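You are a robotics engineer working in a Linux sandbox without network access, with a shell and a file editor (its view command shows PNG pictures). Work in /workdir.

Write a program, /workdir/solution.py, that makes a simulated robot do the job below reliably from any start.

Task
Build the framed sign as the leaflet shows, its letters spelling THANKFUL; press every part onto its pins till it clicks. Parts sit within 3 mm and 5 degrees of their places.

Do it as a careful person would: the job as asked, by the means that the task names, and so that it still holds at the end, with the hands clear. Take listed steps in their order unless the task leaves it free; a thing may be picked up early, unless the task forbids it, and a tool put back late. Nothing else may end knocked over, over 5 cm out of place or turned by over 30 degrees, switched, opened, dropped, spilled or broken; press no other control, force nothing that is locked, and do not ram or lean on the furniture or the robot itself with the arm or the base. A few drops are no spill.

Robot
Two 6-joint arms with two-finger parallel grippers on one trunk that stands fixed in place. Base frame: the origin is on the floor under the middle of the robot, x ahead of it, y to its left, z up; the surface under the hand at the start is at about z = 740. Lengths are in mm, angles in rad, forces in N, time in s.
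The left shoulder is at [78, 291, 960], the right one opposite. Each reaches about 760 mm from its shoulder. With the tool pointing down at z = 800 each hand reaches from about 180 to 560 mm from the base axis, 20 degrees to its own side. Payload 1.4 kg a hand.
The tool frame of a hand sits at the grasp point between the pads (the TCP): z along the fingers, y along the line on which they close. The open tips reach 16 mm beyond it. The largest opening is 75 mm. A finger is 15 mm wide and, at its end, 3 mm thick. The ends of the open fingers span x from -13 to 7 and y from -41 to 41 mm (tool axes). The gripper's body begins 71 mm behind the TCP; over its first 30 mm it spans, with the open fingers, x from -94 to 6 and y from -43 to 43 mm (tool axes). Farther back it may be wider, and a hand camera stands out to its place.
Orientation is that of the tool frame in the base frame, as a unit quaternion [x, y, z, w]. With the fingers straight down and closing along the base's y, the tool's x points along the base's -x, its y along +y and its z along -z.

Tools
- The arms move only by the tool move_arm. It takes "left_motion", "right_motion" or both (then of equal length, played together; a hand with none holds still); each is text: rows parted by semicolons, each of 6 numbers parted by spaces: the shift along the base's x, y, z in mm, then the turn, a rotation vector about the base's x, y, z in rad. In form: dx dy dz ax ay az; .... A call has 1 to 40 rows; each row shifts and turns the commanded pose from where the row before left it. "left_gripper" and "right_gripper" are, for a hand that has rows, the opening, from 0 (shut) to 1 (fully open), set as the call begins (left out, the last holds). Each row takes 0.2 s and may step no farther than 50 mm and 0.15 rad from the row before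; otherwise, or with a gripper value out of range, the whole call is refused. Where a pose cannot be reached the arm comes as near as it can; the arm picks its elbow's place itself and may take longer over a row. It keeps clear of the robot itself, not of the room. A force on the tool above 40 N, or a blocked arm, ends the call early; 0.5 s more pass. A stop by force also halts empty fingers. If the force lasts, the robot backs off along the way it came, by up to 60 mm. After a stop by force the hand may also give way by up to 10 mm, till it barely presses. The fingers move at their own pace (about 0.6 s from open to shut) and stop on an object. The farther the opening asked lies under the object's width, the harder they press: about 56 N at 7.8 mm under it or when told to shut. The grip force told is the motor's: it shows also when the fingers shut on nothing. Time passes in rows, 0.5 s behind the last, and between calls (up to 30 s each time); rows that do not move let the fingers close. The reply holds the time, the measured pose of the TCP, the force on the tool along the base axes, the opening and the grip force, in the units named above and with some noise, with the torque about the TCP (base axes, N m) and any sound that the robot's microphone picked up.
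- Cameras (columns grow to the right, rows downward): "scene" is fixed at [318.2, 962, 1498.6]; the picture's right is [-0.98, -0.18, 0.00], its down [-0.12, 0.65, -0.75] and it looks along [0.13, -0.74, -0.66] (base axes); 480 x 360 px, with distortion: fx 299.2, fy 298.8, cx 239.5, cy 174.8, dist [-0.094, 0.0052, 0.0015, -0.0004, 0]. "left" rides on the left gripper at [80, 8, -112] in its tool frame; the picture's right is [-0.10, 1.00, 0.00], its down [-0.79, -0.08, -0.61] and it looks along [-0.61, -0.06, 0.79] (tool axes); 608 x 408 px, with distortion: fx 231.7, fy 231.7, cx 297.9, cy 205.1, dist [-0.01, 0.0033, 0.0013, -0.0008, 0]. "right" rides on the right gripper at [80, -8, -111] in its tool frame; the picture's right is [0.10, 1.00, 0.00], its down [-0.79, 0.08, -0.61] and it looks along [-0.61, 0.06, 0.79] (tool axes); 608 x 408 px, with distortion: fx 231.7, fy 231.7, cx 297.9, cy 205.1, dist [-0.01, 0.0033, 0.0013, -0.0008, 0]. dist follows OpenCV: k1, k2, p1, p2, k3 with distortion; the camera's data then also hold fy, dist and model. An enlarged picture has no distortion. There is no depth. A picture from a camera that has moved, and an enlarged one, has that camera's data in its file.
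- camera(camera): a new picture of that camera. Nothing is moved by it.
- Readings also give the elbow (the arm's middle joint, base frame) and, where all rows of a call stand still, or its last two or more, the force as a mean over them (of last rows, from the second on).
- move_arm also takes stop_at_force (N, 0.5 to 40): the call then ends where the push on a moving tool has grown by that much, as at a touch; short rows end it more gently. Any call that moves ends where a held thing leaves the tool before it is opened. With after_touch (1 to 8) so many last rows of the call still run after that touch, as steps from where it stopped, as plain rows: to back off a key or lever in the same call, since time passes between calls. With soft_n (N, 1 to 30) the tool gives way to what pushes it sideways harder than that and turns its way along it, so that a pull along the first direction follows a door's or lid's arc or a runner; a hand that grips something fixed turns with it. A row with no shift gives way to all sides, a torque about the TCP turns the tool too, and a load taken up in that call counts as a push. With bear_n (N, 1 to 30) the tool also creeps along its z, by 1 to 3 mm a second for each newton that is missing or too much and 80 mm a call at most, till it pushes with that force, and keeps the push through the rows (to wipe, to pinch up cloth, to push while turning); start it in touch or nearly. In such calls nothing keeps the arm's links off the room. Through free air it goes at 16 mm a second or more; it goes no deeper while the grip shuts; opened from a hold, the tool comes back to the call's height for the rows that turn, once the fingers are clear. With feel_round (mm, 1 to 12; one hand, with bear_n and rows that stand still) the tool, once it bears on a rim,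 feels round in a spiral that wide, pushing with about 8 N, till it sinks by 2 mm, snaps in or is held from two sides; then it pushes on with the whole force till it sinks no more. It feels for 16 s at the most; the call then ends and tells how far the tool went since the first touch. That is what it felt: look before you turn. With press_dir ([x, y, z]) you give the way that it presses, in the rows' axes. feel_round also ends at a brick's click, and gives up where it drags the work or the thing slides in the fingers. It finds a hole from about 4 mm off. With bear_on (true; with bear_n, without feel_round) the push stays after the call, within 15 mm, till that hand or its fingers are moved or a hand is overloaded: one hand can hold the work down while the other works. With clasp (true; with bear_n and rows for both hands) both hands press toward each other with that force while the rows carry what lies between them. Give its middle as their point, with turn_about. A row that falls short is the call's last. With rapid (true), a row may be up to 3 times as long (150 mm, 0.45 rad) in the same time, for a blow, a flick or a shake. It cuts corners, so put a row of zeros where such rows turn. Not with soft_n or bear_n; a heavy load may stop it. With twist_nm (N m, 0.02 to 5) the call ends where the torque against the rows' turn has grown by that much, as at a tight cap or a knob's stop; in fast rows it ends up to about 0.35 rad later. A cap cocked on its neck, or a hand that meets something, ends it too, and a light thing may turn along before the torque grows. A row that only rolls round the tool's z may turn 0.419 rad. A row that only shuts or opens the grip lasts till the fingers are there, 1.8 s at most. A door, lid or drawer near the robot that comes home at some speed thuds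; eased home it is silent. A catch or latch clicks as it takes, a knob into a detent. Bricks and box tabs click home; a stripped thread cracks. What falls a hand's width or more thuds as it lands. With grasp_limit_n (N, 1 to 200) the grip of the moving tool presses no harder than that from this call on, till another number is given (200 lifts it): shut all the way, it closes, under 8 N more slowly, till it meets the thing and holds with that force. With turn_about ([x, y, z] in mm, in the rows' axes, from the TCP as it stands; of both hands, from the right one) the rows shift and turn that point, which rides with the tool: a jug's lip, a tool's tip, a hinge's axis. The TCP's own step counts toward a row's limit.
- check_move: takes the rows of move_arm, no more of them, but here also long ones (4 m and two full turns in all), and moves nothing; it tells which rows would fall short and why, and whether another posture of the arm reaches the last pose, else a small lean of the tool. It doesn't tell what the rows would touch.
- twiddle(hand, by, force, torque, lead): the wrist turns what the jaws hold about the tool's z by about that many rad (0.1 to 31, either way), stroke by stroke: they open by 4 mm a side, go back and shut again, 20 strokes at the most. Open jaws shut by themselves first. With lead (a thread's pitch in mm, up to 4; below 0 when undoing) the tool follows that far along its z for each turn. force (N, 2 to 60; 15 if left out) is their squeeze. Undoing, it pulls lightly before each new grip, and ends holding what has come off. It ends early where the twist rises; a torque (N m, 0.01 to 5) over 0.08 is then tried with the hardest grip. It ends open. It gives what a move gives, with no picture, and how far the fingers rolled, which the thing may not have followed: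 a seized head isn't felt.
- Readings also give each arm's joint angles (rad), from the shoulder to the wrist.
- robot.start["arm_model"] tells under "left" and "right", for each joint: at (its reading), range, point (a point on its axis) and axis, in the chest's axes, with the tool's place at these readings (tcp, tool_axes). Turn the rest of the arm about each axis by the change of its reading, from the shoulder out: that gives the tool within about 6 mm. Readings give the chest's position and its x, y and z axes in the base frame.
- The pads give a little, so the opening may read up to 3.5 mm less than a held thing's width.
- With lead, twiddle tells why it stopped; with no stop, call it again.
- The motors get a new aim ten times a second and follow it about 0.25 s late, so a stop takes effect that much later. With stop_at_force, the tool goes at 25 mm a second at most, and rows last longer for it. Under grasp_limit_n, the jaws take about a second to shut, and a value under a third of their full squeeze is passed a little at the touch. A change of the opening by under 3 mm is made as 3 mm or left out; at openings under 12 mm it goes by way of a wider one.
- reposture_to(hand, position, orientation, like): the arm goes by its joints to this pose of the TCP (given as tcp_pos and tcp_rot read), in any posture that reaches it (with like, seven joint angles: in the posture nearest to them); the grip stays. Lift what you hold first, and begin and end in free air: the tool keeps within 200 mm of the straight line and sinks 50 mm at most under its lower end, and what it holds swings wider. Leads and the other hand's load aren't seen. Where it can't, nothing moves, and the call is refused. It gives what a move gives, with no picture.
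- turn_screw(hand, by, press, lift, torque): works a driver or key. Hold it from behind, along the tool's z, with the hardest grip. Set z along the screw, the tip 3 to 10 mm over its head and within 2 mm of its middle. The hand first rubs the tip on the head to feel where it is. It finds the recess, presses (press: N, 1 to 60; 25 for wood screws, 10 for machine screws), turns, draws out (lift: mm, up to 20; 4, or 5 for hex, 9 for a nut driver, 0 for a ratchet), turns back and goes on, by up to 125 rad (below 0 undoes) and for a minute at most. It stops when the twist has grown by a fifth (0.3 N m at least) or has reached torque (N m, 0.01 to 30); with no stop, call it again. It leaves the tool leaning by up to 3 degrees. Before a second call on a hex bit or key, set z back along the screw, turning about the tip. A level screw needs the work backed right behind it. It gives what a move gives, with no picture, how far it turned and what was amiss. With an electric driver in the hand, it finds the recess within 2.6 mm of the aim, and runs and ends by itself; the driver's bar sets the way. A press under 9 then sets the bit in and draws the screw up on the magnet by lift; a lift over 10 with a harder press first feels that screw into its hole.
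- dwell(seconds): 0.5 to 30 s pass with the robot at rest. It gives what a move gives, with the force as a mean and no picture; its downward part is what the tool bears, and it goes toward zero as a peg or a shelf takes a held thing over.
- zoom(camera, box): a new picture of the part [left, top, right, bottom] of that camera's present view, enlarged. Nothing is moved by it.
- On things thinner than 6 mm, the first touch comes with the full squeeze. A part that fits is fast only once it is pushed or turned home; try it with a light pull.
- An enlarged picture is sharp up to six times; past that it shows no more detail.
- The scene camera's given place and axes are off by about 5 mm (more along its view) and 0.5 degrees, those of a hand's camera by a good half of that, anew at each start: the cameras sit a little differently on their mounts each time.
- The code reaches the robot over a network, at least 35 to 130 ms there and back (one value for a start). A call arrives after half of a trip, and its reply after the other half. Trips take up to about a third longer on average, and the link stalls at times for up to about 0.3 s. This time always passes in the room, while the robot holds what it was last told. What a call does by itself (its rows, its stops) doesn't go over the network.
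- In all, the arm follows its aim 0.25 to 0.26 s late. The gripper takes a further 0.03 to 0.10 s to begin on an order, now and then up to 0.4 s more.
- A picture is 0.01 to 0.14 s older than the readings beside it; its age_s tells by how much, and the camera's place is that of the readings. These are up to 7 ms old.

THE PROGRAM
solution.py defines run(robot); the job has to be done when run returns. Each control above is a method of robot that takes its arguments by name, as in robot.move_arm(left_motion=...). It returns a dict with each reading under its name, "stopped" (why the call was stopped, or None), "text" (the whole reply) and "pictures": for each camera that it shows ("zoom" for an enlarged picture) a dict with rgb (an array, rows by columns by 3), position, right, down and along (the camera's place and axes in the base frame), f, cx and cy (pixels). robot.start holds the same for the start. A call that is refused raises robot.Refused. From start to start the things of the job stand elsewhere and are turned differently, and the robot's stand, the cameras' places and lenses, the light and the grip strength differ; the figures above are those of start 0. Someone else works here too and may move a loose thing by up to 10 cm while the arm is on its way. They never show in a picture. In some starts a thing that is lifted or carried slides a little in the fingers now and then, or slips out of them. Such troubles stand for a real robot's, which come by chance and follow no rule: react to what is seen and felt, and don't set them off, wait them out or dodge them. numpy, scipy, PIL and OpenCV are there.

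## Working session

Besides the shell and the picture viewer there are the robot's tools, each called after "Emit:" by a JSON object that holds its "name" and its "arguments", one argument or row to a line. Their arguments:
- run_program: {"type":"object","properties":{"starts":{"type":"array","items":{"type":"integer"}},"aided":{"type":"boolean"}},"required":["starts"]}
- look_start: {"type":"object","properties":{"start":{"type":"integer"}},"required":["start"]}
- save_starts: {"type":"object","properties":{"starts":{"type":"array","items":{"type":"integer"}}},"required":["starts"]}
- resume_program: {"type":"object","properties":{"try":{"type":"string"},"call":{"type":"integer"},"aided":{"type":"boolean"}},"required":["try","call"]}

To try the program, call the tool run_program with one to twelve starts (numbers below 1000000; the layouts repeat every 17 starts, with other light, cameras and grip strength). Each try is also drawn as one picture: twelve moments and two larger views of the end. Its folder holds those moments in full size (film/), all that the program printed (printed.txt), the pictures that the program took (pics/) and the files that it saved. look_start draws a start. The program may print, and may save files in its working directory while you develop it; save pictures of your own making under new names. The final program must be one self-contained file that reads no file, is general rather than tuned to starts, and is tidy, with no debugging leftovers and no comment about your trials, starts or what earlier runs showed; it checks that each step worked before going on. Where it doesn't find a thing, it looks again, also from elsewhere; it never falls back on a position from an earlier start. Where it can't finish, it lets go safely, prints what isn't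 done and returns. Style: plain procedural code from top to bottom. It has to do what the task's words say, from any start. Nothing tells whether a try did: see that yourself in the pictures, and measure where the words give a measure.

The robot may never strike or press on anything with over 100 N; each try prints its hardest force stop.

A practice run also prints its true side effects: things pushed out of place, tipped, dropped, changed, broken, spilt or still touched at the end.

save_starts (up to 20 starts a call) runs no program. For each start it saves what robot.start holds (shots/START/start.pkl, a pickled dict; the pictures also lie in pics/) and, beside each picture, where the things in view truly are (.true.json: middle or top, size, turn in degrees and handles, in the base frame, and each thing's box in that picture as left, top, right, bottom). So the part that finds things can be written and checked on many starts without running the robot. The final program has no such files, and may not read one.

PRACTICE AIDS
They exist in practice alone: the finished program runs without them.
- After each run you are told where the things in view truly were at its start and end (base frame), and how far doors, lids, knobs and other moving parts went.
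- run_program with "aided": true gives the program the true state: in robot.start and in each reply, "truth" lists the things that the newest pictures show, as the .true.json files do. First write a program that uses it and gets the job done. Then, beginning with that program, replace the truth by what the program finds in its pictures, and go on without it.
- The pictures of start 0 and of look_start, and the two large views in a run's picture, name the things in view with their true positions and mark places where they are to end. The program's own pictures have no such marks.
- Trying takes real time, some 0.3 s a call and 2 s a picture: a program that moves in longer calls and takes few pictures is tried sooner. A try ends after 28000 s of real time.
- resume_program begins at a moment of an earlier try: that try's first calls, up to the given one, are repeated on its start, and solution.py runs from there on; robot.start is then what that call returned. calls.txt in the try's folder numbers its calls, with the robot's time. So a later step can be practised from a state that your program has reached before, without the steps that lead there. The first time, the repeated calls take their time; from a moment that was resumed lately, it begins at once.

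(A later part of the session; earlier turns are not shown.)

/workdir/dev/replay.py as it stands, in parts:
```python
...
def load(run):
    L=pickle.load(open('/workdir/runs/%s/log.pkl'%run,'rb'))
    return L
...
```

Emit:
{"name": "run_program", "arguments": {
  "starts": [100,101,102,103,104,105,106,107,108,109,110,111]
}}

```text
start 100: the program ran to its end; ended at 1094 s after 835 calls; force stops 0; side effects: none; picture: runs/030_start100/film.png
truly, at the start (base frame, mm): sign board middle [501.0, 7.0, 751.0], turned -92.0 degrees; two-pin plank middle [538.0, 385.0, 749.0], turned -94.0 degrees; four-pin plank middle [679.0, 461.0, 749.0], turned 79.0 degrees; word plank middle [668.0, -11.0, 753.0], turned -91.0 degrees; long frame rail middle [261.0, 363.0, 753.0], turned -100.0 degrees; long frame rail middle [473.0, 396.0, 753.0], turned -89.0 degrees; short frame rail middle [528.0, -346.0, 753.0], turned 2.0 degrees; short frame rail middle [585.0, -332.0, 753.0], turned 7.0 degrees; t-shaped letter middle [300.0, -397.0, 745.0], turned -91.0 degrees; a-shaped letter middle [515.0, -500.0, 745.0], turned 51.0 degrees; n-shaped letter middle [647.0, -401.0, 745.0], turned 84.0 degrees; k-shaped letter middle [769.0, -325.0, 745.0], turned -89.0 degrees; f-shaped letter middle [368.0, -431.0, 745.0], turned 176.0 degrees; u-shaped letter middle [329.0, -41.0, 745.0], turned -55.0 degrees; l-shaped letter middle [342.0, -208.0, 745.0], turned -52.0 degrees; olive sprig middle [388.0, 250.0, 745.0], turned 147.0 degrees
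truly, at the end (base frame, mm): sign board middle [338.0, -31.0, 751.0], turned -87.0 degrees; two-pin plank middle [394.0, -28.0, 759.0], turned -87.0 degrees; four-pin plank middle [283.0, -34.0, 759.0], turned -87.0 degrees; word plank middle [338.0, -31.0, 763.0], turned -87.0 degrees; long frame rail middle [432.0, -27.0, 764.0], turned 93.0 degrees; long frame rail middle [244.0, -36.0, 764.0], turned 93.0 degrees; short frame rail middle [347.0, -200.0, 764.0], turned -87.0 degrees; short frame rail middle [330.0, 138.0, 764.0], turned 93.0 degrees; t-shaped letter middle [332.0, 102.0, 774.0], turned -87.0 degrees; h-shaped letter middle [334.0, 64.0, 774.0], turned 93.0 degrees; a-shaped letter middle [335.0, 26.0, 774.0], turned -87.0 degrees; n-shaped letter middle [337.0, -12.0, 774.0], turned -87.0 degrees; k-shaped letter middle [339.0, -50.0, 774.0], turned -88.0 degrees; f-shaped letter middle [341.0, -88.0, 774.0], turned -87.0 degrees; u-shaped letter middle [343.0, -126.0, 774.0], turned -87.0 degrees; l-shaped letter middle [345.0, -164.0, 774.0], turned -87.0 degrees
The sign is built, and all its parts have clicked home.

start 101: the program ran to its end; ended at 1088 s after 819 calls; force stops 0; side effects: none; picture: runs/030_start101/film.png
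truly, at the start (base frame, mm): sign board middle [505.0, 8.0, 751.0], turned -92.0 degrees; two-pin plank middle [552.0, 365.0, 749.0], turned -87.0 degrees; four-pin plank middle [637.0, 415.0, 749.0], turned -89.0 degrees; word plank middle [676.0, 9.0, 753.0], turned -92.0 degrees; long frame rail middle [262.0, 210.0, 753.0], turned -112.0 degrees; long frame rail middle [311.0, 533.0, 753.0], turned 175.0 degrees; short frame rail middle [564.0, -307.0, 753.0], turned -1.0 degrees; short frame rail middle [611.0, -325.0, 753.0], turned 0.0 degrees; t-shaped letter middle [284.0, 4.0, 745.0], turned -89.0 degrees; h-shaped letter middle [662.0, -488.0, 745.0], turned -69.0 degrees; a-shaped letter middle [335.0, -104.0, 745.0], turned 25.0 degrees; n-shaped letter middle [689.0, -290.0, 745.0], turned -128.0 degrees; k-shaped letter middle [262.0, -409.0, 745.0], turned 123.0 degrees; f-shaped letter middle [776.0, -324.0, 745.0], turned -42.0 degrees; u-shaped letter middle [441.0, -278.0, 745.0], turned -176.0 degrees; l-shaped letter middle [502.0, -352.0, 745.0], turned 97.0 degrees
truly, at the end (base frame, mm): sign board middle [336.0, -36.0, 751.0], turned -90.0 degrees; two-pin plank middle [392.0, -35.0, 759.0], turned -90.0 degrees; four-pin plank middle [281.0, -36.0, 759.0], turned -90.0 degrees; word plank middle [336.0, -36.0, 763.0], turned -90.0 degrees; long frame rail middle [430.0, -35.0, 764.0], turned -90.0 degrees; long frame rail middle [242.0, -36.0, 764.0], turned 90.0 degrees; short frame rail middle [337.0, -205.0, 764.0], turned 90.0 degrees; short frame rail middle [335.0, 133.0, 764.0], turned 90.0 degrees; t-shaped letter middle [336.0, 97.0, 774.0], turned -90.0 degrees; h-shaped letter middle [336.0, 59.0, 774.0], turned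 90.0 degrees; a-shaped letter middle [336.0, 21.0, 774.0], turned -90.0 degrees; n-shaped letter middle [336.0, -17.0, 774.0], turned -90.0 degrees; k-shaped letter middle [336.0, -54.0, 774.0], turned -90.0 degrees; f-shaped letter middle [337.0, -93.0, 774.0], turned -90.0 degrees; u-shaped letter middle [337.0, -131.0, 774.0], turned -90.0 degrees; l-shaped letter middle [337.0, -169.0, 774.0], turned -90.0 degrees
The sign is built, and all its parts have clicked home.

start 102: the program ran to its end; ended at 1123 s after 872 calls; force stops 0; side effects: none; picture: runs/030_start102/film.png
truly, at the start (base frame, mm): sign board middle [358.0, 26.0, 751.0], turned -1.0 degrees; two-pin plank middle [548.0, 325.0, 749.0], turned -97.0 degrees; four-pin plank middle [648.0, 372.0, 749.0], turned -93.0 degrees; word plank middle [640.0, -32.0, 753.0], turned -108.0 degrees; long frame rail middle [437.0, 464.0, 753.0], turned -86.0 degrees; long frame rail middle [309.0, 489.0, 753.0], turned 104.0 degrees; short frame rail middle [549.0, -345.0, 753.0], turned 0.0 degrees; short frame rail middle [717.0, -265.0, 753.0], turned -80.0 degrees; t-shaped letter middle [600.0, -600.0, 745.0], turned -89.0 degrees; h-shaped letter middle [380.0, -345.0, 745.0], turned 124.0 degrees; a-shaped letter middle [439.0, -165.0, 745.0], turned -146.0 degrees; n-shaped letter middle [211.0, -279.0, 745.0], turned 139.0 degrees; k-shaped letter middle [281.0, -133.0, 745.0], turned -164.0 degrees; f-shaped letter middle [323.0, -211.0, 745.0], turned 89.0 degrees; u-shaped letter middle [668.0, -470.0, 745.0], turned -36.0 degrees; l-shaped letter middle [805.0, -347.0, 745.0], turned -86.0 degrees
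truly, at the end (base frame, mm): sign board middle [337.0, -33.0, 751.0], turned -88.0 degrees; two-pin plank middle [392.0, -31.0, 759.0], turned -88.0 degrees; four-pin plank middle [281.0, -35.0, 759.0], turned -88.0 degrees; word plank middle [337.0, -33.0, 763.0], turned -88.0 degrees; long frame rail middle [243.0, -36.0, 764.0], turned 92.0 degrees; long frame rail middle [431.0, -30.0, 764.0], turned -88.0 degrees; short frame rail middle [342.0, -202.0, 764.0], turned -88.0 degrees; short frame rail middle [331.0, 136.0, 764.0], turned -88.0 degrees; t-shaped letter middle [333.0, 100.0, 774.0], turned -88.0 degrees; h-shaped letter middle [334.0, 62.0, 774.0], turned -88.0 degrees; a-shaped letter middle [335.0, 24.0, 774.0], turned -88.0 degrees; n-shaped letter middle [336.0, -14.0, 774.0], turned -88.0 degrees; k-shaped letter middle [337.0, -52.0, 774.0], turned -88.0 degrees; f-shaped letter middle [338.0, -90.0, 774.0], turned -88.0 degrees; u-shaped letter middle [340.0, -128.0, 774.0], turned -88.0 degrees; l-shaped letter middle [341.0, -166.0, 774.0], turned -88.0 degrees
The sign is built, and all its parts have clicked home.

start 103: the program ran to its end; ended at 1173 s after 882 calls; force stops 0; side effects: none; picture: runs/030_start103/film.png
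truly, at the start (base frame, mm): sign board middle [511.0, 42.0, 751.0], turned -89.0 degrees; two-pin plank middle [546.0, 417.0, 749.0], turned -88.0 degrees; four-pin plank middle [749.0, 490.0, 749.0], turned 77.0 degrees; word plank middle [686.0, 112.0, 753.0], turned -96.0 degrees; long frame rail middle [410.0, 497.0, 753.0], turned -90.0 degrees; long frame rail middle [224.0, 307.0, 753.0], turned 110.0 degrees; short frame rail middle [558.0, -275.0, 753.0], turned 0.0 degrees; short frame rail middle [711.0, -332.0, 753.0], turned 95.0 degrees; t-shaped letter middle [659.0, -400.0, 745.0], turned -89.0 degrees; a-shaped letter middle [371.0, -411.0, 745.0], turned 49.0 degrees; n-shaped letter middle [266.0, -142.0, 745.0], turned 64.0 degrees; k-shaped letter middle [418.0, -231.0, 745.0], turned -67.0 degrees; f-shaped letter middle [705.0, -506.0, 745.0], turned 156.0 degrees; u-shaped letter middle [290.0, 102.0, 745.0], turned -73.0 degrees; l-shaped letter middle [321.0, -240.0, 745.0], turned 74.0 degrees; olive sprig middle [359.0, 281.0, 745.0], turned 99.0 degrees
truly, at the end (base frame, mm): sign board middle [335.0, -33.0, 751.0], turned -89.0 degrees; two-pin plank middle [390.0, -32.0, 759.0], turned -89.0 degrees; four-pin plank middle [280.0, -34.0, 759.0], turned -89.0 degrees; word plank middle [335.0, -33.0, 763.0], turned -89.0 degrees; long frame rail middle [241.0, -35.0, 764.0], turned 91.0 degrees; long frame rail middle [429.0, -31.0, 764.0], turned 91.0 degrees; short frame rail middle [338.0, -202.0, 764.0], turned -89.0 degrees; short frame rail middle [332.0, 136.0, 764.0], turned 91.0 degrees; t-shaped letter middle [332.0, 100.0, 774.0], turned -89.0 degrees; h-shaped letter middle [333.0, 62.0, 774.0], turned -89.0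 degrees; a-shaped letter middle [334.0, 24.0, 774.0], turned -88.0 degrees; n-shaped letter middle [335.0, -14.0, 774.0], turned 91.0 degrees; k-shaped letter middle [335.0, -51.0, 774.0], turned -89.0 degrees; f-shaped letter middle [336.0, -90.0, 774.0], turned -89.0 degrees; u-shaped letter middle [337.0, -128.0, 774.0], turned -89.0 degrees; l-shaped letter middle [338.0, -166.0, 774.0], turned -89.0 degrees
The sign is built, and all its parts have clicked home.

start 104: the program ran to its end; ended at 1220 s after 873 calls; force stops 0; side effects: none; picture: runs/030_start104/film.png
truly, at the start (base frame, mm): sign board middle [427.0, 130.0, 751.0], turned -3.0 degrees; two-pin plank middle [561.0, 451.0, 749.0], turned -88.0 degrees; four-pin plank middle [672.0, 468.0, 749.0], turned -91.0 degrees; word plank middle [676.0, 116.0, 753.0], turned -90.0 degrees; long frame rail middle [285.0, 540.0, 753.0], turned 65.0 degrees; long frame rail middle [422.0, 536.0, 753.0], turned -99.0 degrees; short frame rail middle [481.0, -119.0, 753.0], turned 36.0 degrees; short frame rail middle [605.0, -221.0, 753.0], turned -5.0 degrees; t-shaped letter middle [304.0, -221.0, 745.0], turned -15.0 degrees; h-shaped letter middle [295.0, -295.0, 745.0], turned 163.0 degrees; a-shaped letter middle [613.0, -41.0, 745.0], turned -175.0 degrees; n-shaped letter middle [679.0, -298.0, 745.0], turned 19.0 degrees; k-shaped letter middle [557.0, -541.0, 745.0], turned 157.0 degrees; f-shaped letter middle [482.0, -458.0, 745.0], turned 121.0 degrees; u-shaped letter middle [307.0, -104.0, 745.0], turned 114.0 degrees; l-shaped letter middle [467.0, -355.0, 745.0], turned -150.0 degrees
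truly, at the end (base frame, mm): sign board middle [341.0, -32.0, 751.0], turned -89.0 degrees; two-pin plank middle [396.0, -32.0, 759.0], turned -89.0 degrees; four-pin plank middle [285.0, -33.0, 759.0], turned -89.0 degrees; word plank middle [341.0, -32.0, 763.0], turned -90.0 degrees; long frame rail middle [435.0, -32.0, 764.0], turned -89.0 degrees; long frame rail middle [247.0, -33.0, 764.0], turned 91.0 degrees; short frame rail middle [342.0, -201.0, 764.0], turned 91.0 degrees; short frame rail middle [339.0, 137.0, 764.0], turned -90.0 degrees; t-shaped letter middle [339.0, 101.0, 774.0], turned -89.0 degrees; h-shaped letter middle [340.0, 63.0, 774.0], turned -90.0 degrees; a-shaped letter middle [340.0, 25.0, 774.0], turned -90.0 degrees; n-shaped letter middle [340.0, -13.0, 774.0], turned 90.0 degrees; k-shaped letter middle [341.0, -51.0, 774.0], turned -90.0 degrees; f-shaped letter middle [341.0, -89.0, 774.0], turned -90.0 degrees; u-shaped letter middle [341.0, -127.0, 774.0], turned -89.0 degrees; l-shaped letter middle [342.0, -165.0, 774.0], turned -90.0 degrees
The sign is built, and all its parts have clicked home.

start 105: the program ran to its end; ended at 1212 s after 906 calls; force stops 0; side effects: none; picture: runs/030_start105/film.png
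truly, at the start (base frame, mm): sign board middle [442.0, 19.0, 751.0], turned -88.0 degrees; two-pin plank middle [605.0, 375.0, 749.0], turned -90.0 degrees; four-pin plank middle [739.0, 396.0, 749.0], turned 87.0 degrees; word plank middle [735.0, -70.0, 753.0], turned -91.0 degrees; long frame rail middle [273.0, 279.0, 753.0], turned 91.0 degrees; long frame rail middle [534.0, 399.0, 753.0], turned -86.0 degrees; short frame rail middle [608.0, -325.0, 753.0], turned 0.0 degrees; short frame rail middle [667.0, -350.0, 753.0], turned 0.0 degrees; h-shaped letter middle [591.0, -492.0, 745.0], turned 135.0 degrees; a-shaped letter middle [524.0, -237.0, 745.0], turned 24.0 degrees; n-shaped letter middle [597.0, 21.0, 745.0], turned 126.0 degrees; k-shaped letter middle [338.0, -253.0, 745.0], turned 28.0 degrees; f-shaped letter middle [544.0, -379.0, 745.0], turned 135.0 degrees; u-shaped letter middle [434.0, -376.0, 745.0], turned -17.0 degrees; l-shaped letter middle [407.0, -285.0, 745.0], turned 119.0 degrees; olive sprig middle [446.0, 315.0, 745.0], turned -72.0 degrees
truly, at the end (base frame, mm): sign board middle [338.0, -30.0, 751.0], turned -88.0 degrees; two-pin plank middle [393.0, -28.0, 759.0], turned -88.0 degrees; four-pin plank middle [282.0, -32.0, 759.0], turned -88.0 degrees; word plank middle [338.0, -30.0, 763.0], turned -88.0 degrees; long frame rail middle [432.0, -27.0, 764.0], turned 92.0 degrees; long frame rail middle [244.0, -34.0, 764.0], turned 92.0 degrees; short frame rail middle [344.0, -199.0, 764.0], turned -88.0 degrees; short frame rail middle [331.0, 139.0, 764.0], turned 92.0 degrees; t-shaped letter middle [333.0, 103.0, 774.0], turned -88.0 degrees; h-shaped letter middle [334.0, 65.0, 774.0], turned -88.0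 degrees; a-shaped letter middle [336.0, 27.0, 774.0], turned -87.0 degrees; n-shaped letter middle [337.0, -11.0, 774.0], turned 92.0 degrees; k-shaped letter middle [338.0, -49.0, 774.0], turned -88.0 degrees; f-shaped letter middle [340.0, -87.0, 774.0], turned -87.0 degrees; u-shaped letter middle [341.0, -125.0, 774.0], turned -88.0 degrees; l-shaped letter middle [343.0, -163.0, 774.0], turned -88.0 degrees
The sign is built, and all its parts have clicked home.

start 106: the program ran to its end; ended at 1036 s after 791 calls; force stops 0; side effects: none; picture: runs/030_start106/film.png
truly, at the start (base frame, mm): sign board middle [514.0, -48.0, 751.0], turned -88.0 degrees; two-pin plank middle [283.0, 355.0, 749.0], turned -93.0 degrees; four-pin plank middle [559.0, 323.0, 749.0], turned -91.0 degrees; word plank middle [670.0, -50.0, 753.0], turned -90.0 degrees; long frame rail middle [397.0, 437.0, 753.0], turned -95.0 degrees; long frame rail middle [470.0, 400.0, 753.0], turned -86.0 degrees; short frame rail middle [560.0, -389.0, 753.0], turned 1.0 degrees; short frame rail middle [742.0, -315.0, 753.0], turned -60.0 degrees; t-shaped letter middle [493.0, -431.0, 745.0], turned -126.0 degrees; h-shaped letter middle [339.0, -644.0, 745.0], turned 67.0 degrees; a-shaped letter middle [319.0, -396.0, 745.0], turned 160.0 degrees; n-shaped letter middle [340.0, -68.0, 745.0], turned -105.0 degrees; k-shaped letter middle [330.0, -218.0, 745.0], turned 80.0 degrees; f-shaped letter middle [402.0, -437.0, 745.0], turned -65.0 degrees; u-shaped letter middle [462.0, -315.0, 745.0], turned 61.0 degrees; l-shaped letter middle [310.0, -303.0, 745.0], turned 161.0 degrees
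truly, at the end (base frame, mm): sign board middle [335.0, -34.0, 751.0], turned -89.0 degrees; two-pin plank middle [390.0, -33.0, 759.0], turned -89.0 degrees; four-pin plank middle [279.0, -34.0, 759.0], turned -89.0 degrees; word plank middle [335.0, -34.0, 763.0], turned -89.0 degrees; long frame rail middle [241.0, -35.0, 764.0], turned 91.0 degrees; long frame rail middle [429.0, -32.0, 764.0], turned 91.0 degrees; short frame rail middle [337.0, -203.0, 764.0], turned -89.0 degrees; short frame rail middle [333.0, 135.0, 764.0], turned -89.0 degrees; t-shaped letter middle [333.0, 99.0, 774.0], turned -89.0 degrees; h-shaped letter middle [334.0, 61.0, 774.0], turned -89.0 degrees; a-shaped letter middle [334.0, 23.0, 774.0], turned -89.0 degrees; n-shaped letter middle [334.0, -15.0, 774.0], turned -89.0 degrees; k-shaped letter middle [335.0, -52.0, 774.0], turned -89.0 degrees; f-shaped letter middle [335.0, -91.0, 774.0], turned -89.0 degrees; u-shaped letter middle [336.0, -129.0, 774.0], turned -89.0 degrees; l-shaped letter middle [336.0, -167.0, 774.0], turned -89.0 degrees
The sign is built, and all its parts have clicked home.

start 107: the program ran to its end; ended at 1231 s after 885 calls; force stops 0; side effects: none; picture: runs/030_start107/film.png
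truly, at the start (base frame, mm): sign board middle [500.0, 0.0, 751.0], turned -90.0 degrees; two-pin plank middle [536.0, 424.0, 749.0], turned -92.0 degrees; four-pin plank middle [640.0, 442.0, 749.0], turned -87.0 degrees; word plank middle [691.0, -59.0, 753.0], turned -96.0 degrees; long frame rail middle [460.0, 364.0, 753.0], turned 91.0 degrees; long frame rail middle [310.0, 404.0, 753.0], turned -90.0 degrees; short frame rail middle [683.0, -263.0, 753.0], turned -99.0 degrees; short frame rail middle [392.0, -620.0, 753.0], turned 117.0 degrees; t-shaped letter middle [718.0, -399.0, 745.0], turned -28.0 degrees; h-shaped letter middle [536.0, -465.0, 745.0], turned -119.0 degrees; a-shaped letter middle [390.0, -387.0, 745.0], turned 79.0 degrees; n-shaped letter middle [459.0, -371.0, 745.0], turned -166.0 degrees; k-shaped letter middle [407.0, -263.0, 745.0], turned -12.0 degrees; f-shaped letter middle [322.0, -117.0, 745.0], turned 106.0 degrees; u-shaped letter middle [312.0, -395.0, 745.0], turned 147.0 degrees; l-shaped letter middle [590.0, -346.0, 745.0], turned -145.0 degrees
truly, at the end (base frame, mm): sign board middle [338.0, -32.0, 751.0], turned -89.0 degrees; two-pin plank middle [394.0, -30.0, 759.0], turned -89.0 degrees; four-pin plank middle [283.0, -33.0, 759.0], turned -89.0 degrees; word plank middle [338.0, -32.0, 763.0], turned -89.0 degrees; long frame rail middle [244.0, -34.0, 764.0], turned -89.0 degrees; long frame rail middle [432.0, -30.0, 764.0], turned 91.0 degrees; short frame rail middle [334.0, 137.0, 764.0], turned -89.0 degrees; short frame rail middle [342.0, -201.0, 764.0], turned 91.0 degrees; t-shaped letter middle [335.0, 101.0, 774.0], turned -88.0 degrees; h-shaped letter middle [336.0, 63.0, 774.0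], turned 91.0 degrees; a-shaped letter middle [337.0, 25.0, 774.0], turned -88.0 degrees; n-shaped letter middle [338.0, -13.0, 774.0], turned -89.0 degrees; k-shaped letter middle [339.0, -50.0, 774.0], turned -89.0 degrees; f-shaped letter middle [340.0, -89.0, 774.0], turned -88.0 degrees; u-shaped letter middle [341.0, -127.0, 774.0], turned -89.0 degrees; l-shaped letter middle [342.0, -165.0, 774.0], turned -88.0 degrees
The sign is built, and all its parts have clicked home.

start 108: the program ran to its end; ended at 1071 s after 806 calls; force stops 0; side effects: none; picture: runs/030_start108/film.png
truly, at the start (base frame, mm): sign board middle [500.0, -100.0, 751.0], turned -90.0 degrees; two-pin plank middle [591.0, 264.0, 749.0], turned -90.0 degrees; four-pin plank middle [728.0, 323.0, 749.0], turned -67.0 degrees; word plank middle [695.0, -63.0, 753.0], turned -86.0 degrees; long frame rail middle [320.0, 404.0, 753.0], turned 108.0 degrees; long frame rail middle [451.0, 360.0, 753.0], turned 87.0 degrees; short frame rail middle [562.0, -429.0, 753.0], turned 7.0 degrees; short frame rail middle [736.0, -547.0, 753.0], turned -167.0 degrees; t-shaped letter middle [478.0, -381.0, 745.0], turned -153.0 degrees; h-shaped letter middle [508.0, -577.0, 745.0], turned 77.0 degrees; a-shaped letter middle [571.0, -687.0, 745.0], turned 4.0 degrees; n-shaped letter middle [309.0, -191.0, 745.0], turned -152.0 degrees; k-shaped letter middle [463.0, -462.0, 745.0], turned -151.0 degrees; f-shaped letter middle [718.0, -356.0, 745.0], turned 6.0 degrees; u-shaped letter middle [334.0, -338.0, 745.0], turned 102.0 degrees; l-shaped letter middle [677.0, -286.0, 745.0], turned -43.0 degrees
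truly, at the end (base frame, mm): sign board middle [335.0, -37.0, 751.0], turned -91.0 degrees; two-pin plank middle [390.0, -38.0, 759.0], turned -91.0 degrees; four-pin plank middle [279.0, -35.0, 759.0], turned -91.0 degrees; word plank middle [335.0, -37.0, 763.0], turned -91.0 degrees; long frame rail middle [241.0, -35.0, 764.0], turned -91.0 degrees; long frame rail middle [429.0, -38.0, 764.0], turned -91.0 degrees; short frame rail middle [331.0, -206.0, 764.0], turned -91.0 degrees; short frame rail middle [338.0, 132.0, 764.0], turned -91.0 degrees; t-shaped letter middle [337.0, 96.0, 774.0], turned -90.0 degrees; h-shaped letter middle [336.0, 58.0, 774.0], turned -91.0 degrees; a-shaped letter middle [336.0, 20.0, 774.0], turned -91.0 degrees; n-shaped letter middle [335.0, -18.0, 774.0], turned 89.0 degrees; k-shaped letter middle [334.0, -55.0, 774.0], turned -91.0 degrees; f-shaped letter middle [334.0, -94.0, 774.0], turned -91.0 degrees; u-shaped letter middle [333.0, -132.0, 774.0], turned -91.0 degrees; l-shaped letter middle [332.0, -170.0, 774.0], turned -91.0 degrees
The sign is built, and all its parts have clicked home.

start 109: the program ran to its end; ended at 1064 s after 841 calls; force stops 0; side effects: none; picture: runs/030_start109/film.png
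truly, at the start (base frame, mm): sign board middle [388.0, -47.0, 751.0], turned -10.0 degrees; two-pin plank middle [565.0, 358.0, 749.0], turned -92.0 degrees; four-pin plank middle [666.0, 322.0, 749.0], turned -90.0 degrees; word plank middle [654.0, -16.0, 753.0], turned -100.0 degrees; long frame rail middle [325.0, 382.0, 753.0], turned 122.0 degrees; long frame rail middle [488.0, 390.0, 753.0], turned -91.0 degrees; short frame rail middle [321.0, -331.0, 753.0], turned 6.0 degrees; short frame rail middle [746.0, -319.0, 753.0], turned 172.0 degrees; t-shaped letter middle [426.0, -489.0, 745.0], turned -110.0 degrees; h-shaped letter middle [522.0, -481.0, 745.0], turned -119.0 degrees; a-shaped letter middle [246.0, -413.0, 745.0], turned 73.0 degrees; n-shaped letter middle [533.0, -319.0, 745.0], turned -173.0 degrees; k-shaped letter middle [431.0, -679.0, 745.0], turned -7.0 degrees; f-shaped letter middle [651.0, -348.0, 745.0], turned 80.0 degrees; u-shaped letter middle [399.0, -364.0, 745.0], turned -50.0 degrees; l-shaped letter middle [575.0, -246.0, 745.0], turned -40.0 degrees
truly, at the end (base frame, mm): sign board middle [333.0, -36.0, 751.0], turned -89.0 degrees; two-pin plank middle [388.0, -35.0, 759.0], turned -89.0 degrees; four-pin plank middle [278.0, -37.0, 759.0], turned -89.0 degrees; word plank middle [333.0, -36.0, 763.0], turned -89.0 degrees; long frame rail middle [427.0, -35.0, 764.0], turned 91.0 degrees; long frame rail middle [239.0, -37.0, 764.0], turned 91.0 degrees; short frame rail middle [335.0, -205.0, 764.0], turned 91.0 degrees; short frame rail middle [331.0, 133.0, 764.0], turned 91.0 degrees; t-shaped letter middle [331.0, 97.0, 774.0], turned -89.0 degrees; h-shaped letter middle [332.0, 59.0, 774.0],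 turned -89.0 degrees; a-shaped letter middle [332.0, 21.0, 774.0], turned -89.0 degrees; n-shaped letter middle [333.0, -17.0, 774.0], turned -89.0 degrees; k-shaped letter middle [333.0, -55.0, 774.0], turned -89.0 degrees; f-shaped letter middle [334.0, -93.0, 774.0], turned -89.0 degrees; u-shaped letter middle [334.0, -131.0, 774.0], turned -90.0 degrees; l-shaped letter middle [335.0, -169.0, 774.0], turned -89.0 degrees
The sign is built, and all its parts have clicked home.

start 110: the program ran to its end; ended at 1140 s after 838 calls; force stops 0; side effects: none; picture: runs/030_start110/film.png
truly, at the start (base frame, mm): sign board middle [504.0, 19.0, 751.0], turned -92.0 degrees; two-pin plank middle [546.0, 392.0, 749.0], turned -91.0 degrees; four-pin plank middle [743.0, 353.0, 749.0], turned 72.0 degrees; word plank middle [670.0, 0.0, 753.0], turned -90.0 degrees; long frame rail middle [341.0, 505.0, 753.0], turned 117.0 degrees; long frame rail middle [474.0, 425.0, 753.0], turned -84.0 degrees; short frame rail middle [389.0, -354.0, 753.0], turned -91.0 degrees; short frame rail middle [616.0, -338.0, 753.0], turned 0.0 degrees; t-shaped letter middle [348.0, -33.0, 745.0], turned -106.0 degrees; h-shaped letter middle [559.0, -294.0, 745.0], turned 174.0 degrees; a-shaped letter middle [395.0, -435.0, 745.0], turned -28.0 degrees; n-shaped letter middle [430.0, -239.0, 745.0], turned 113.0 degrees; k-shaped letter middle [300.0, -159.0, 745.0], turned 49.0 degrees; f-shaped letter middle [227.0, -235.0, 745.0], turned -92.0 degrees; u-shaped letter middle [244.0, -313.0, 745.0], turned 22.0 degrees; l-shaped letter middle [587.0, -525.0, 745.0], turned -91.0 degrees
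truly, at the end (base frame, mm): sign board middle [342.0, -35.0, 751.0], turned -89.0 degrees; two-pin plank middle [398.0, -35.0, 759.0], turned -89.0 degrees; four-pin plank middle [287.0, -36.0, 759.0], turned -89.0 degrees; word plank middle [342.0, -35.0, 763.0], turned -89.0 degrees; long frame rail middle [248.0, -37.0, 764.0], turned -89.0 degrees; long frame rail middle [436.0, -34.0, 764.0], turned 91.0 degrees; short frame rail middle [345.0, -204.0, 764.0], turned -89.0 degrees; short frame rail middle [340.0, 134.0, 764.0], turned 91.0 degrees; t-shaped letter middle [341.0, 98.0, 774.0], turned -90.0 degrees; h-shaped letter middle [341.0, 60.0, 774.0], turned 91.0 degrees; a-shaped letter middle [342.0, 22.0, 774.0], turned -89.0 degrees; n-shaped letter middle [342.0, -16.0, 774.0], turned 92.0 degrees; k-shaped letter middle [343.0, -54.0, 774.0], turned -89.0 degrees; f-shaped letter middle [343.0, -92.0, 774.0], turned -89.0 degrees; u-shaped letter middle [344.0, -130.0, 774.0], turned -89.0 degrees; l-shaped letter middle [344.0, -168.0, 774.0], turned -89.0 degrees
The sign is built, and all its parts have clicked home.

start 111: the program ran to its end; ended at 1063 s after 772 calls; force stops 0; side effects: none; picture: runs/030_start111/film.png
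truly, at the start (base frame, mm): sign board middle [415.0, -37.0, 751.0], turned -164.0 degrees; two-pin plank middle [508.0, 331.0, 749.0], turned -91.0 degrees; four-pin plank middle [624.0, 291.0, 749.0], turned 89.0 degrees; word plank middle [702.0, -77.0, 753.0], turned -89.0 degrees; long frame rail middle [312.0, 462.0, 753.0], turned 94.0 degrees; long frame rail middle [397.0, 433.0, 753.0], turned -87.0 degrees; short frame rail middle [473.0, -378.0, 753.0], turned 0.0 degrees; short frame rail middle [596.0, -330.0, 753.0], turned 2.0 degrees; t-shaped letter middle [313.0, -448.0, 745.0], turned 70.0 degrees; h-shaped letter middle [527.0, -375.0, 745.0], turned 143.0 degrees; a-shaped letter middle [677.0, -354.0, 745.0], turned -62.0 degrees; n-shaped letter middle [386.0, -356.0, 745.0], turned -111.0 degrees; k-shaped letter middle [534.0, -249.0, 745.0], turned 103.0 degrees; f-shaped letter middle [705.0, -279.0, 745.0], turned 13.0 degrees; u-shaped letter middle [410.0, -289.0, 745.0], turned -101.0 degrees; l-shaped letter middle [245.0, -611.0, 745.0], turned -137.0 degrees
truly, at the end (base frame, mm): sign board middle [333.0, -34.0, 751.0], turned -90.0 degrees; two-pin plank middle [388.0, -35.0, 759.0], turned -90.0 degrees; four-pin plank middle [277.0, -34.0, 759.0], turned -90.0 degrees; word plank middle [333.0, -34.0, 763.0], turned -90.0 degrees; long frame rail middle [427.0, -35.0, 764.0], turned -90.0 degrees; long frame rail middle [239.0, -34.0, 764.0], turned 90.0 degrees; short frame rail middle [332.0, -203.0, 764.0], turned 90.0 degrees; short frame rail middle [334.0, 135.0, 764.0], turned 90.0 degrees; t-shaped letter middle [334.0, 99.0, 774.0], turned -90.0 degrees; h-shaped letter middle [333.0, 61.0, 774.0], turned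 89.0 degrees; a-shaped letter middle [333.0, 23.0, 774.0], turned -90.0 degrees; n-shaped letter middle [333.0, -15.0, 774.0], turned -90.0 degrees; k-shaped letter middle [333.0, -53.0, 774.0], turned -91.0 degrees; f-shaped letter middle [332.0, -91.0, 774.0], turned -91.0 degrees; u-shaped letter middle [332.0, -129.0, 774.0], turned -90.0 degrees; l-shaped letter middle [332.0, -167.0, 774.0], turned -91.0 degrees
The sign is built, and all its parts have clicked home.
```

```bash
cd /workdir; ls runs/030_start100 runs/030_start100/film; ls runs/030_start100/pics | tail -5; tail -5 runs/030_start100/calls.txt | cut -c1-300; python -c "
from PIL import Image;import glob
for f in sorted(glob.glob('runs/030_start100/film/*.png'))+['runs/030_start100/film.png']:print(f,Image.open(f).size)"
```

```text
runs/030_start100:
calls.txt
film
film.png
pics
printed.txt
solution.py

runs/030_start100/film:
00_0s.png
01_35s.png
02_74s.png
03_129s.png
04_198s.png
05_275s.png
06_348s.png
07_486s.png
08_669s.png
09_830s.png
10_973s.png
11_1094s.png
872_zoom.png
874_zoom.json
874_zoom.png
875_zoom.json
875_zoom.png
831 1083.3 s move_arm
832 1085.5 s move_arm
833 1087.6 s move_arm
834 1089.3 s move_arm
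835 1093.7 s move_arm
runs/030_start100/film/00_0s.png (640, 400)
runs/030_start100/film/01_35s.png (640, 400)
runs/030_start100/film/02_74s.png (640, 400)
runs/030_start100/film/03_129s.png (640, 400)
runs/030_start100/film/04_198s.png (640, 400)
runs/030_start100/film/05_275s.png (640, 400)
runs/030_start100/film/06_348s.png (640, 400)
runs/030_start100/film/07_486s.png (640, 400)
runs/030_start100/film/08_669s.png (640, 400)
runs/030_start100/film/09_830s.png (640, 400)
runs/030_start100/film/10_973s.png (640, 400)
runs/030_start100/film/11_1094s.png (640, 400)
runs/030_start100/film.png (1280, 1000)
```

View /workdir/runs/030_start100/film.png

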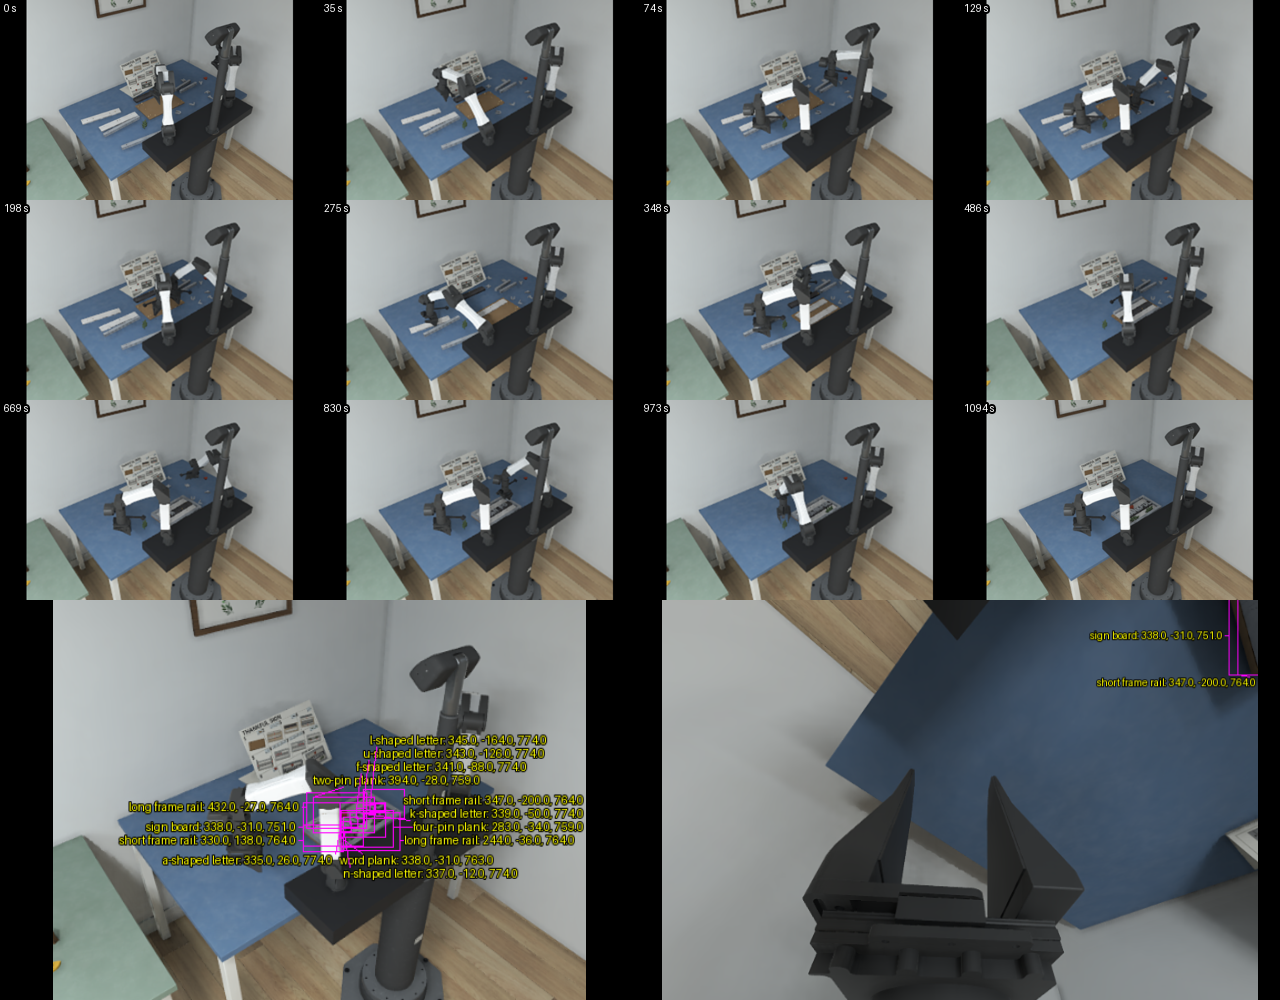

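```bash
cd /workdir; cat > dev/ends.py <<'P'
import sys,glob,cv2,numpy as np
run=sys.argv[1];ims=[];ends=[]
for d in sorted(glob.glob('runs/%s_start*'%run)):
    last=sorted(glob.glob(d+'/pics/*_zoom.png'),key=lambda f:int(f.split('/')[-1].split('_')[0]))[-1]
    im=cv2.imread(last);im=(255*(im/255)**.7).astype(np.uint8);im=cv2.resize(im,(608,408),interpolation=cv2.INTER_AREA)
    cv2.putText(im,d.split('start')[1],(5,25),0,.8,(0,255,255),2);ims.append(im)
    e=cv2.imread(sorted(glob.glob(d+'/film/*.png'))[-1])[130:300,250:450];e=cv2.resize(e,None,fx=2,fy=2,interpolation=cv2.INTER_CUBIC)
    cv2.putText(e,d.split('start')[1],(5,25),0,.8,(0,255,255),2);ends.append(e)
def grid(l,n):
    l=l+[0*l[0]]*(-len(l)%n);return np.vstack([np.hstack(l[i:i+n]) for i in range(0,len(l),n)])
cv2.imwrite('tmp/ends_a.png',grid(ims,3));cv2.imwrite('tmp/ends_b.png',grid(ends,4))
P
python dev/ends.py 030
```

```text
(no output)
```

View /workdir/tmp/ends_a.png

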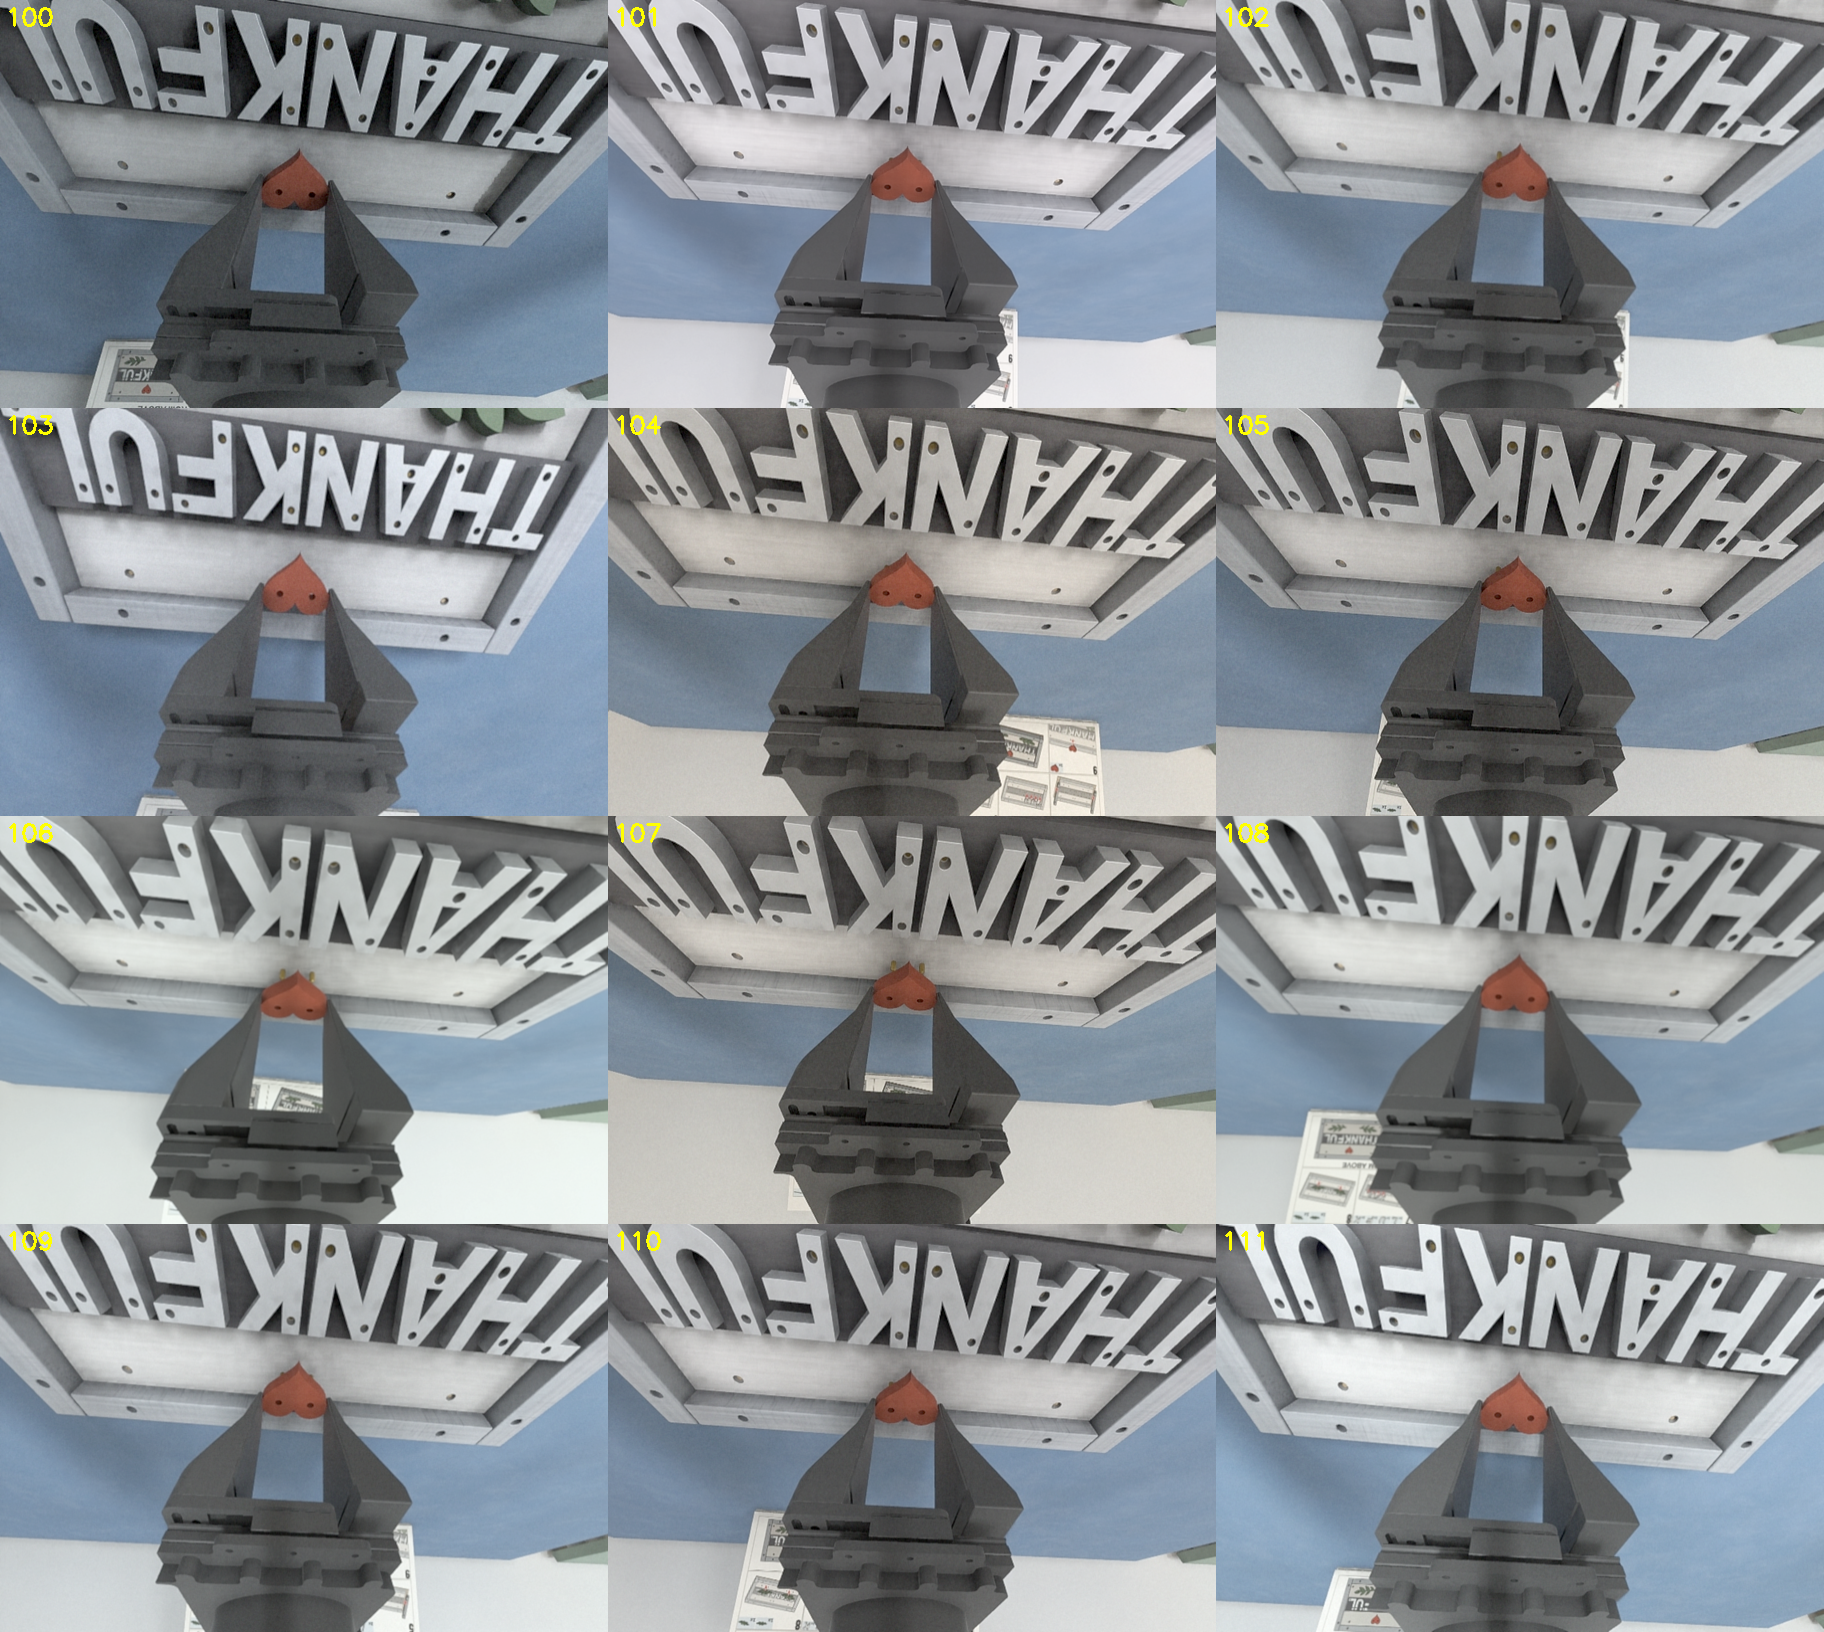

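View /workdir/tmp/ends_b.png

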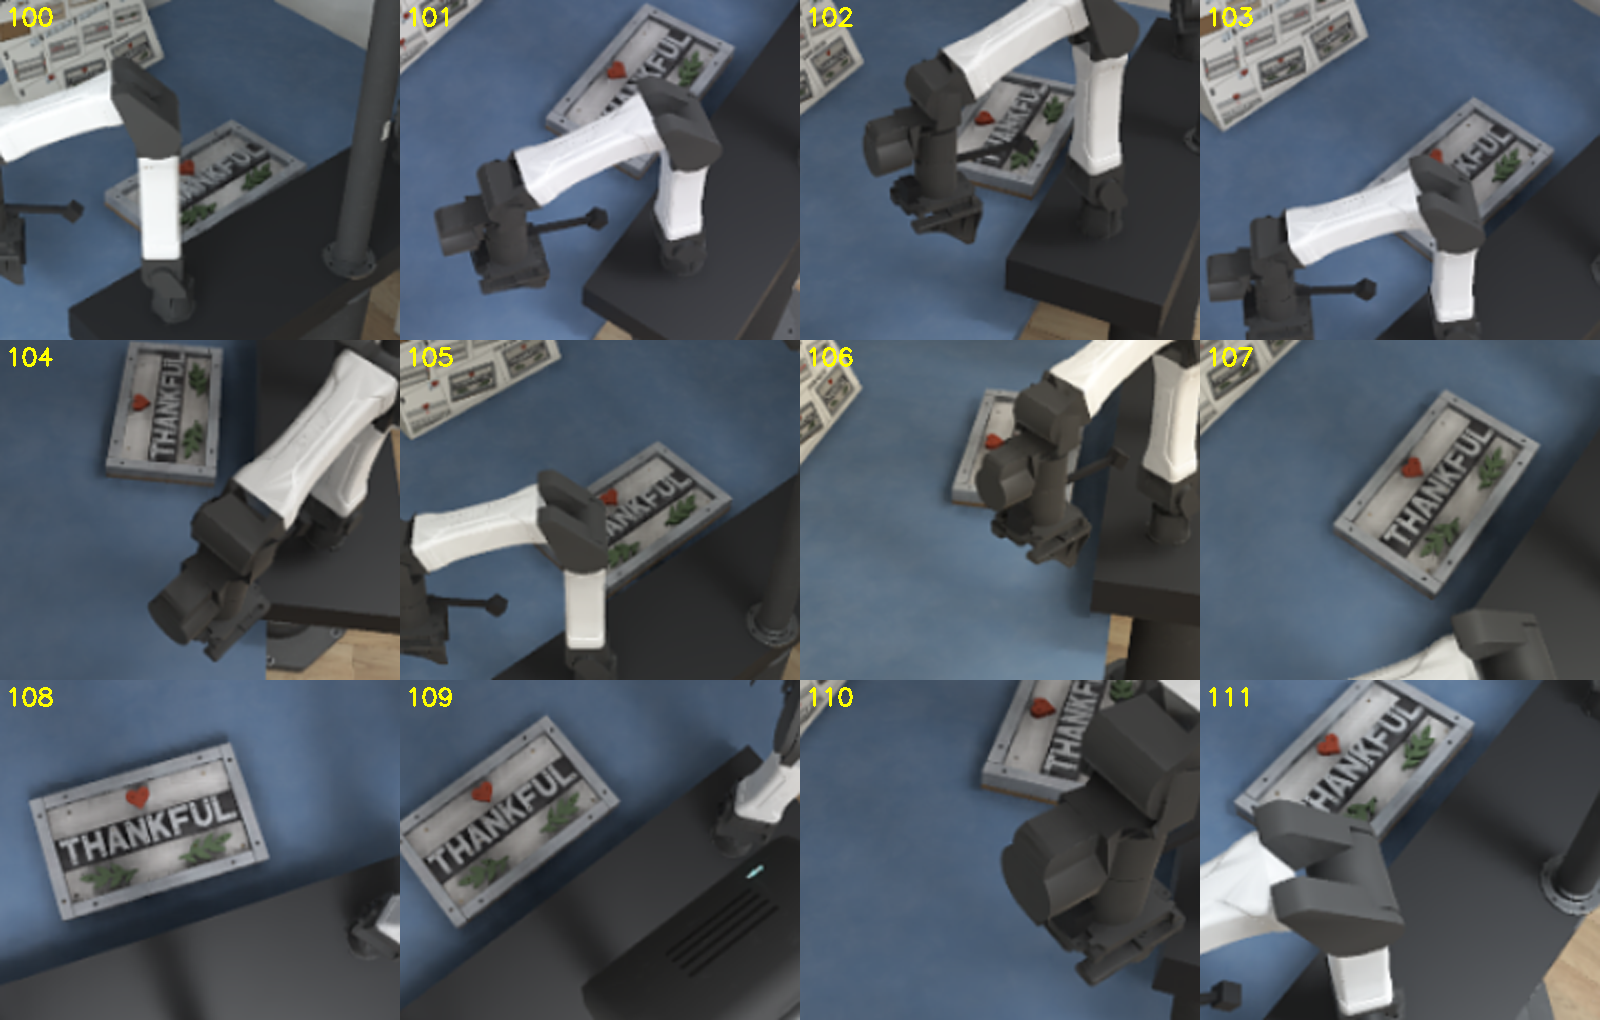

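```bash
cd /workdir; cat > dev/sprigs.py <<'P'
"""For each try: the late picture that shows most green (sprigs) together with the sign."""
import sys,glob,cv2,numpy as np
run=sys.argv[1];ims=[]
for s in sys.argv[2:]:
    d='runs/%s_start%s'%(run,s)
    fs=sorted(glob.glob(d+'/film/*.png'))
    e=cv2.imread(fs[-1])[100:320,220:480];ims.append(cv2.resize(e,(456,386),interpolation=cv2.INTER_CUBIC)[:306])
    ps=sorted(glob.glob(d+'/pics/*_zoom.png'),key=lambda f:int(f.split('/')[-1].split('_')[0]))[-16:]
    def green(f):
        i=cv2.imread(f).astype(float);return ((i[...,1]>1.12*i[...,0])&(i[...,1]>1.12*i[...,2])&(i[...,1]<130)).mean()
    wide=[f for f in ps if __import__('json').load(open(f[:-3]+'json')).get('f',0)<1000]
    for f in sorted(sorted(wide,key=green)[-3:]):
        im=cv2.imread(f);im=(255*(im/255)**.7).astype(np.uint8);im=cv2.resize(im,(456,306),interpolation=cv2.INTER_AREA)
        cv2.putText(im,s+' '+f.split('/')[-1][:4],(5,25),0,.7,(0,255,255),2);ims.append(im)
n=4;ims+=[0*ims[0]]*(-len(ims)%n)
cv2.imwrite('tmp/m.png',np.vstack([np.hstack(ims[i:i+n]) for i in range(0,len(ims),n)]))
P
python dev/sprigs.py 030 101 103 106 110
```

```text
(no output)
```

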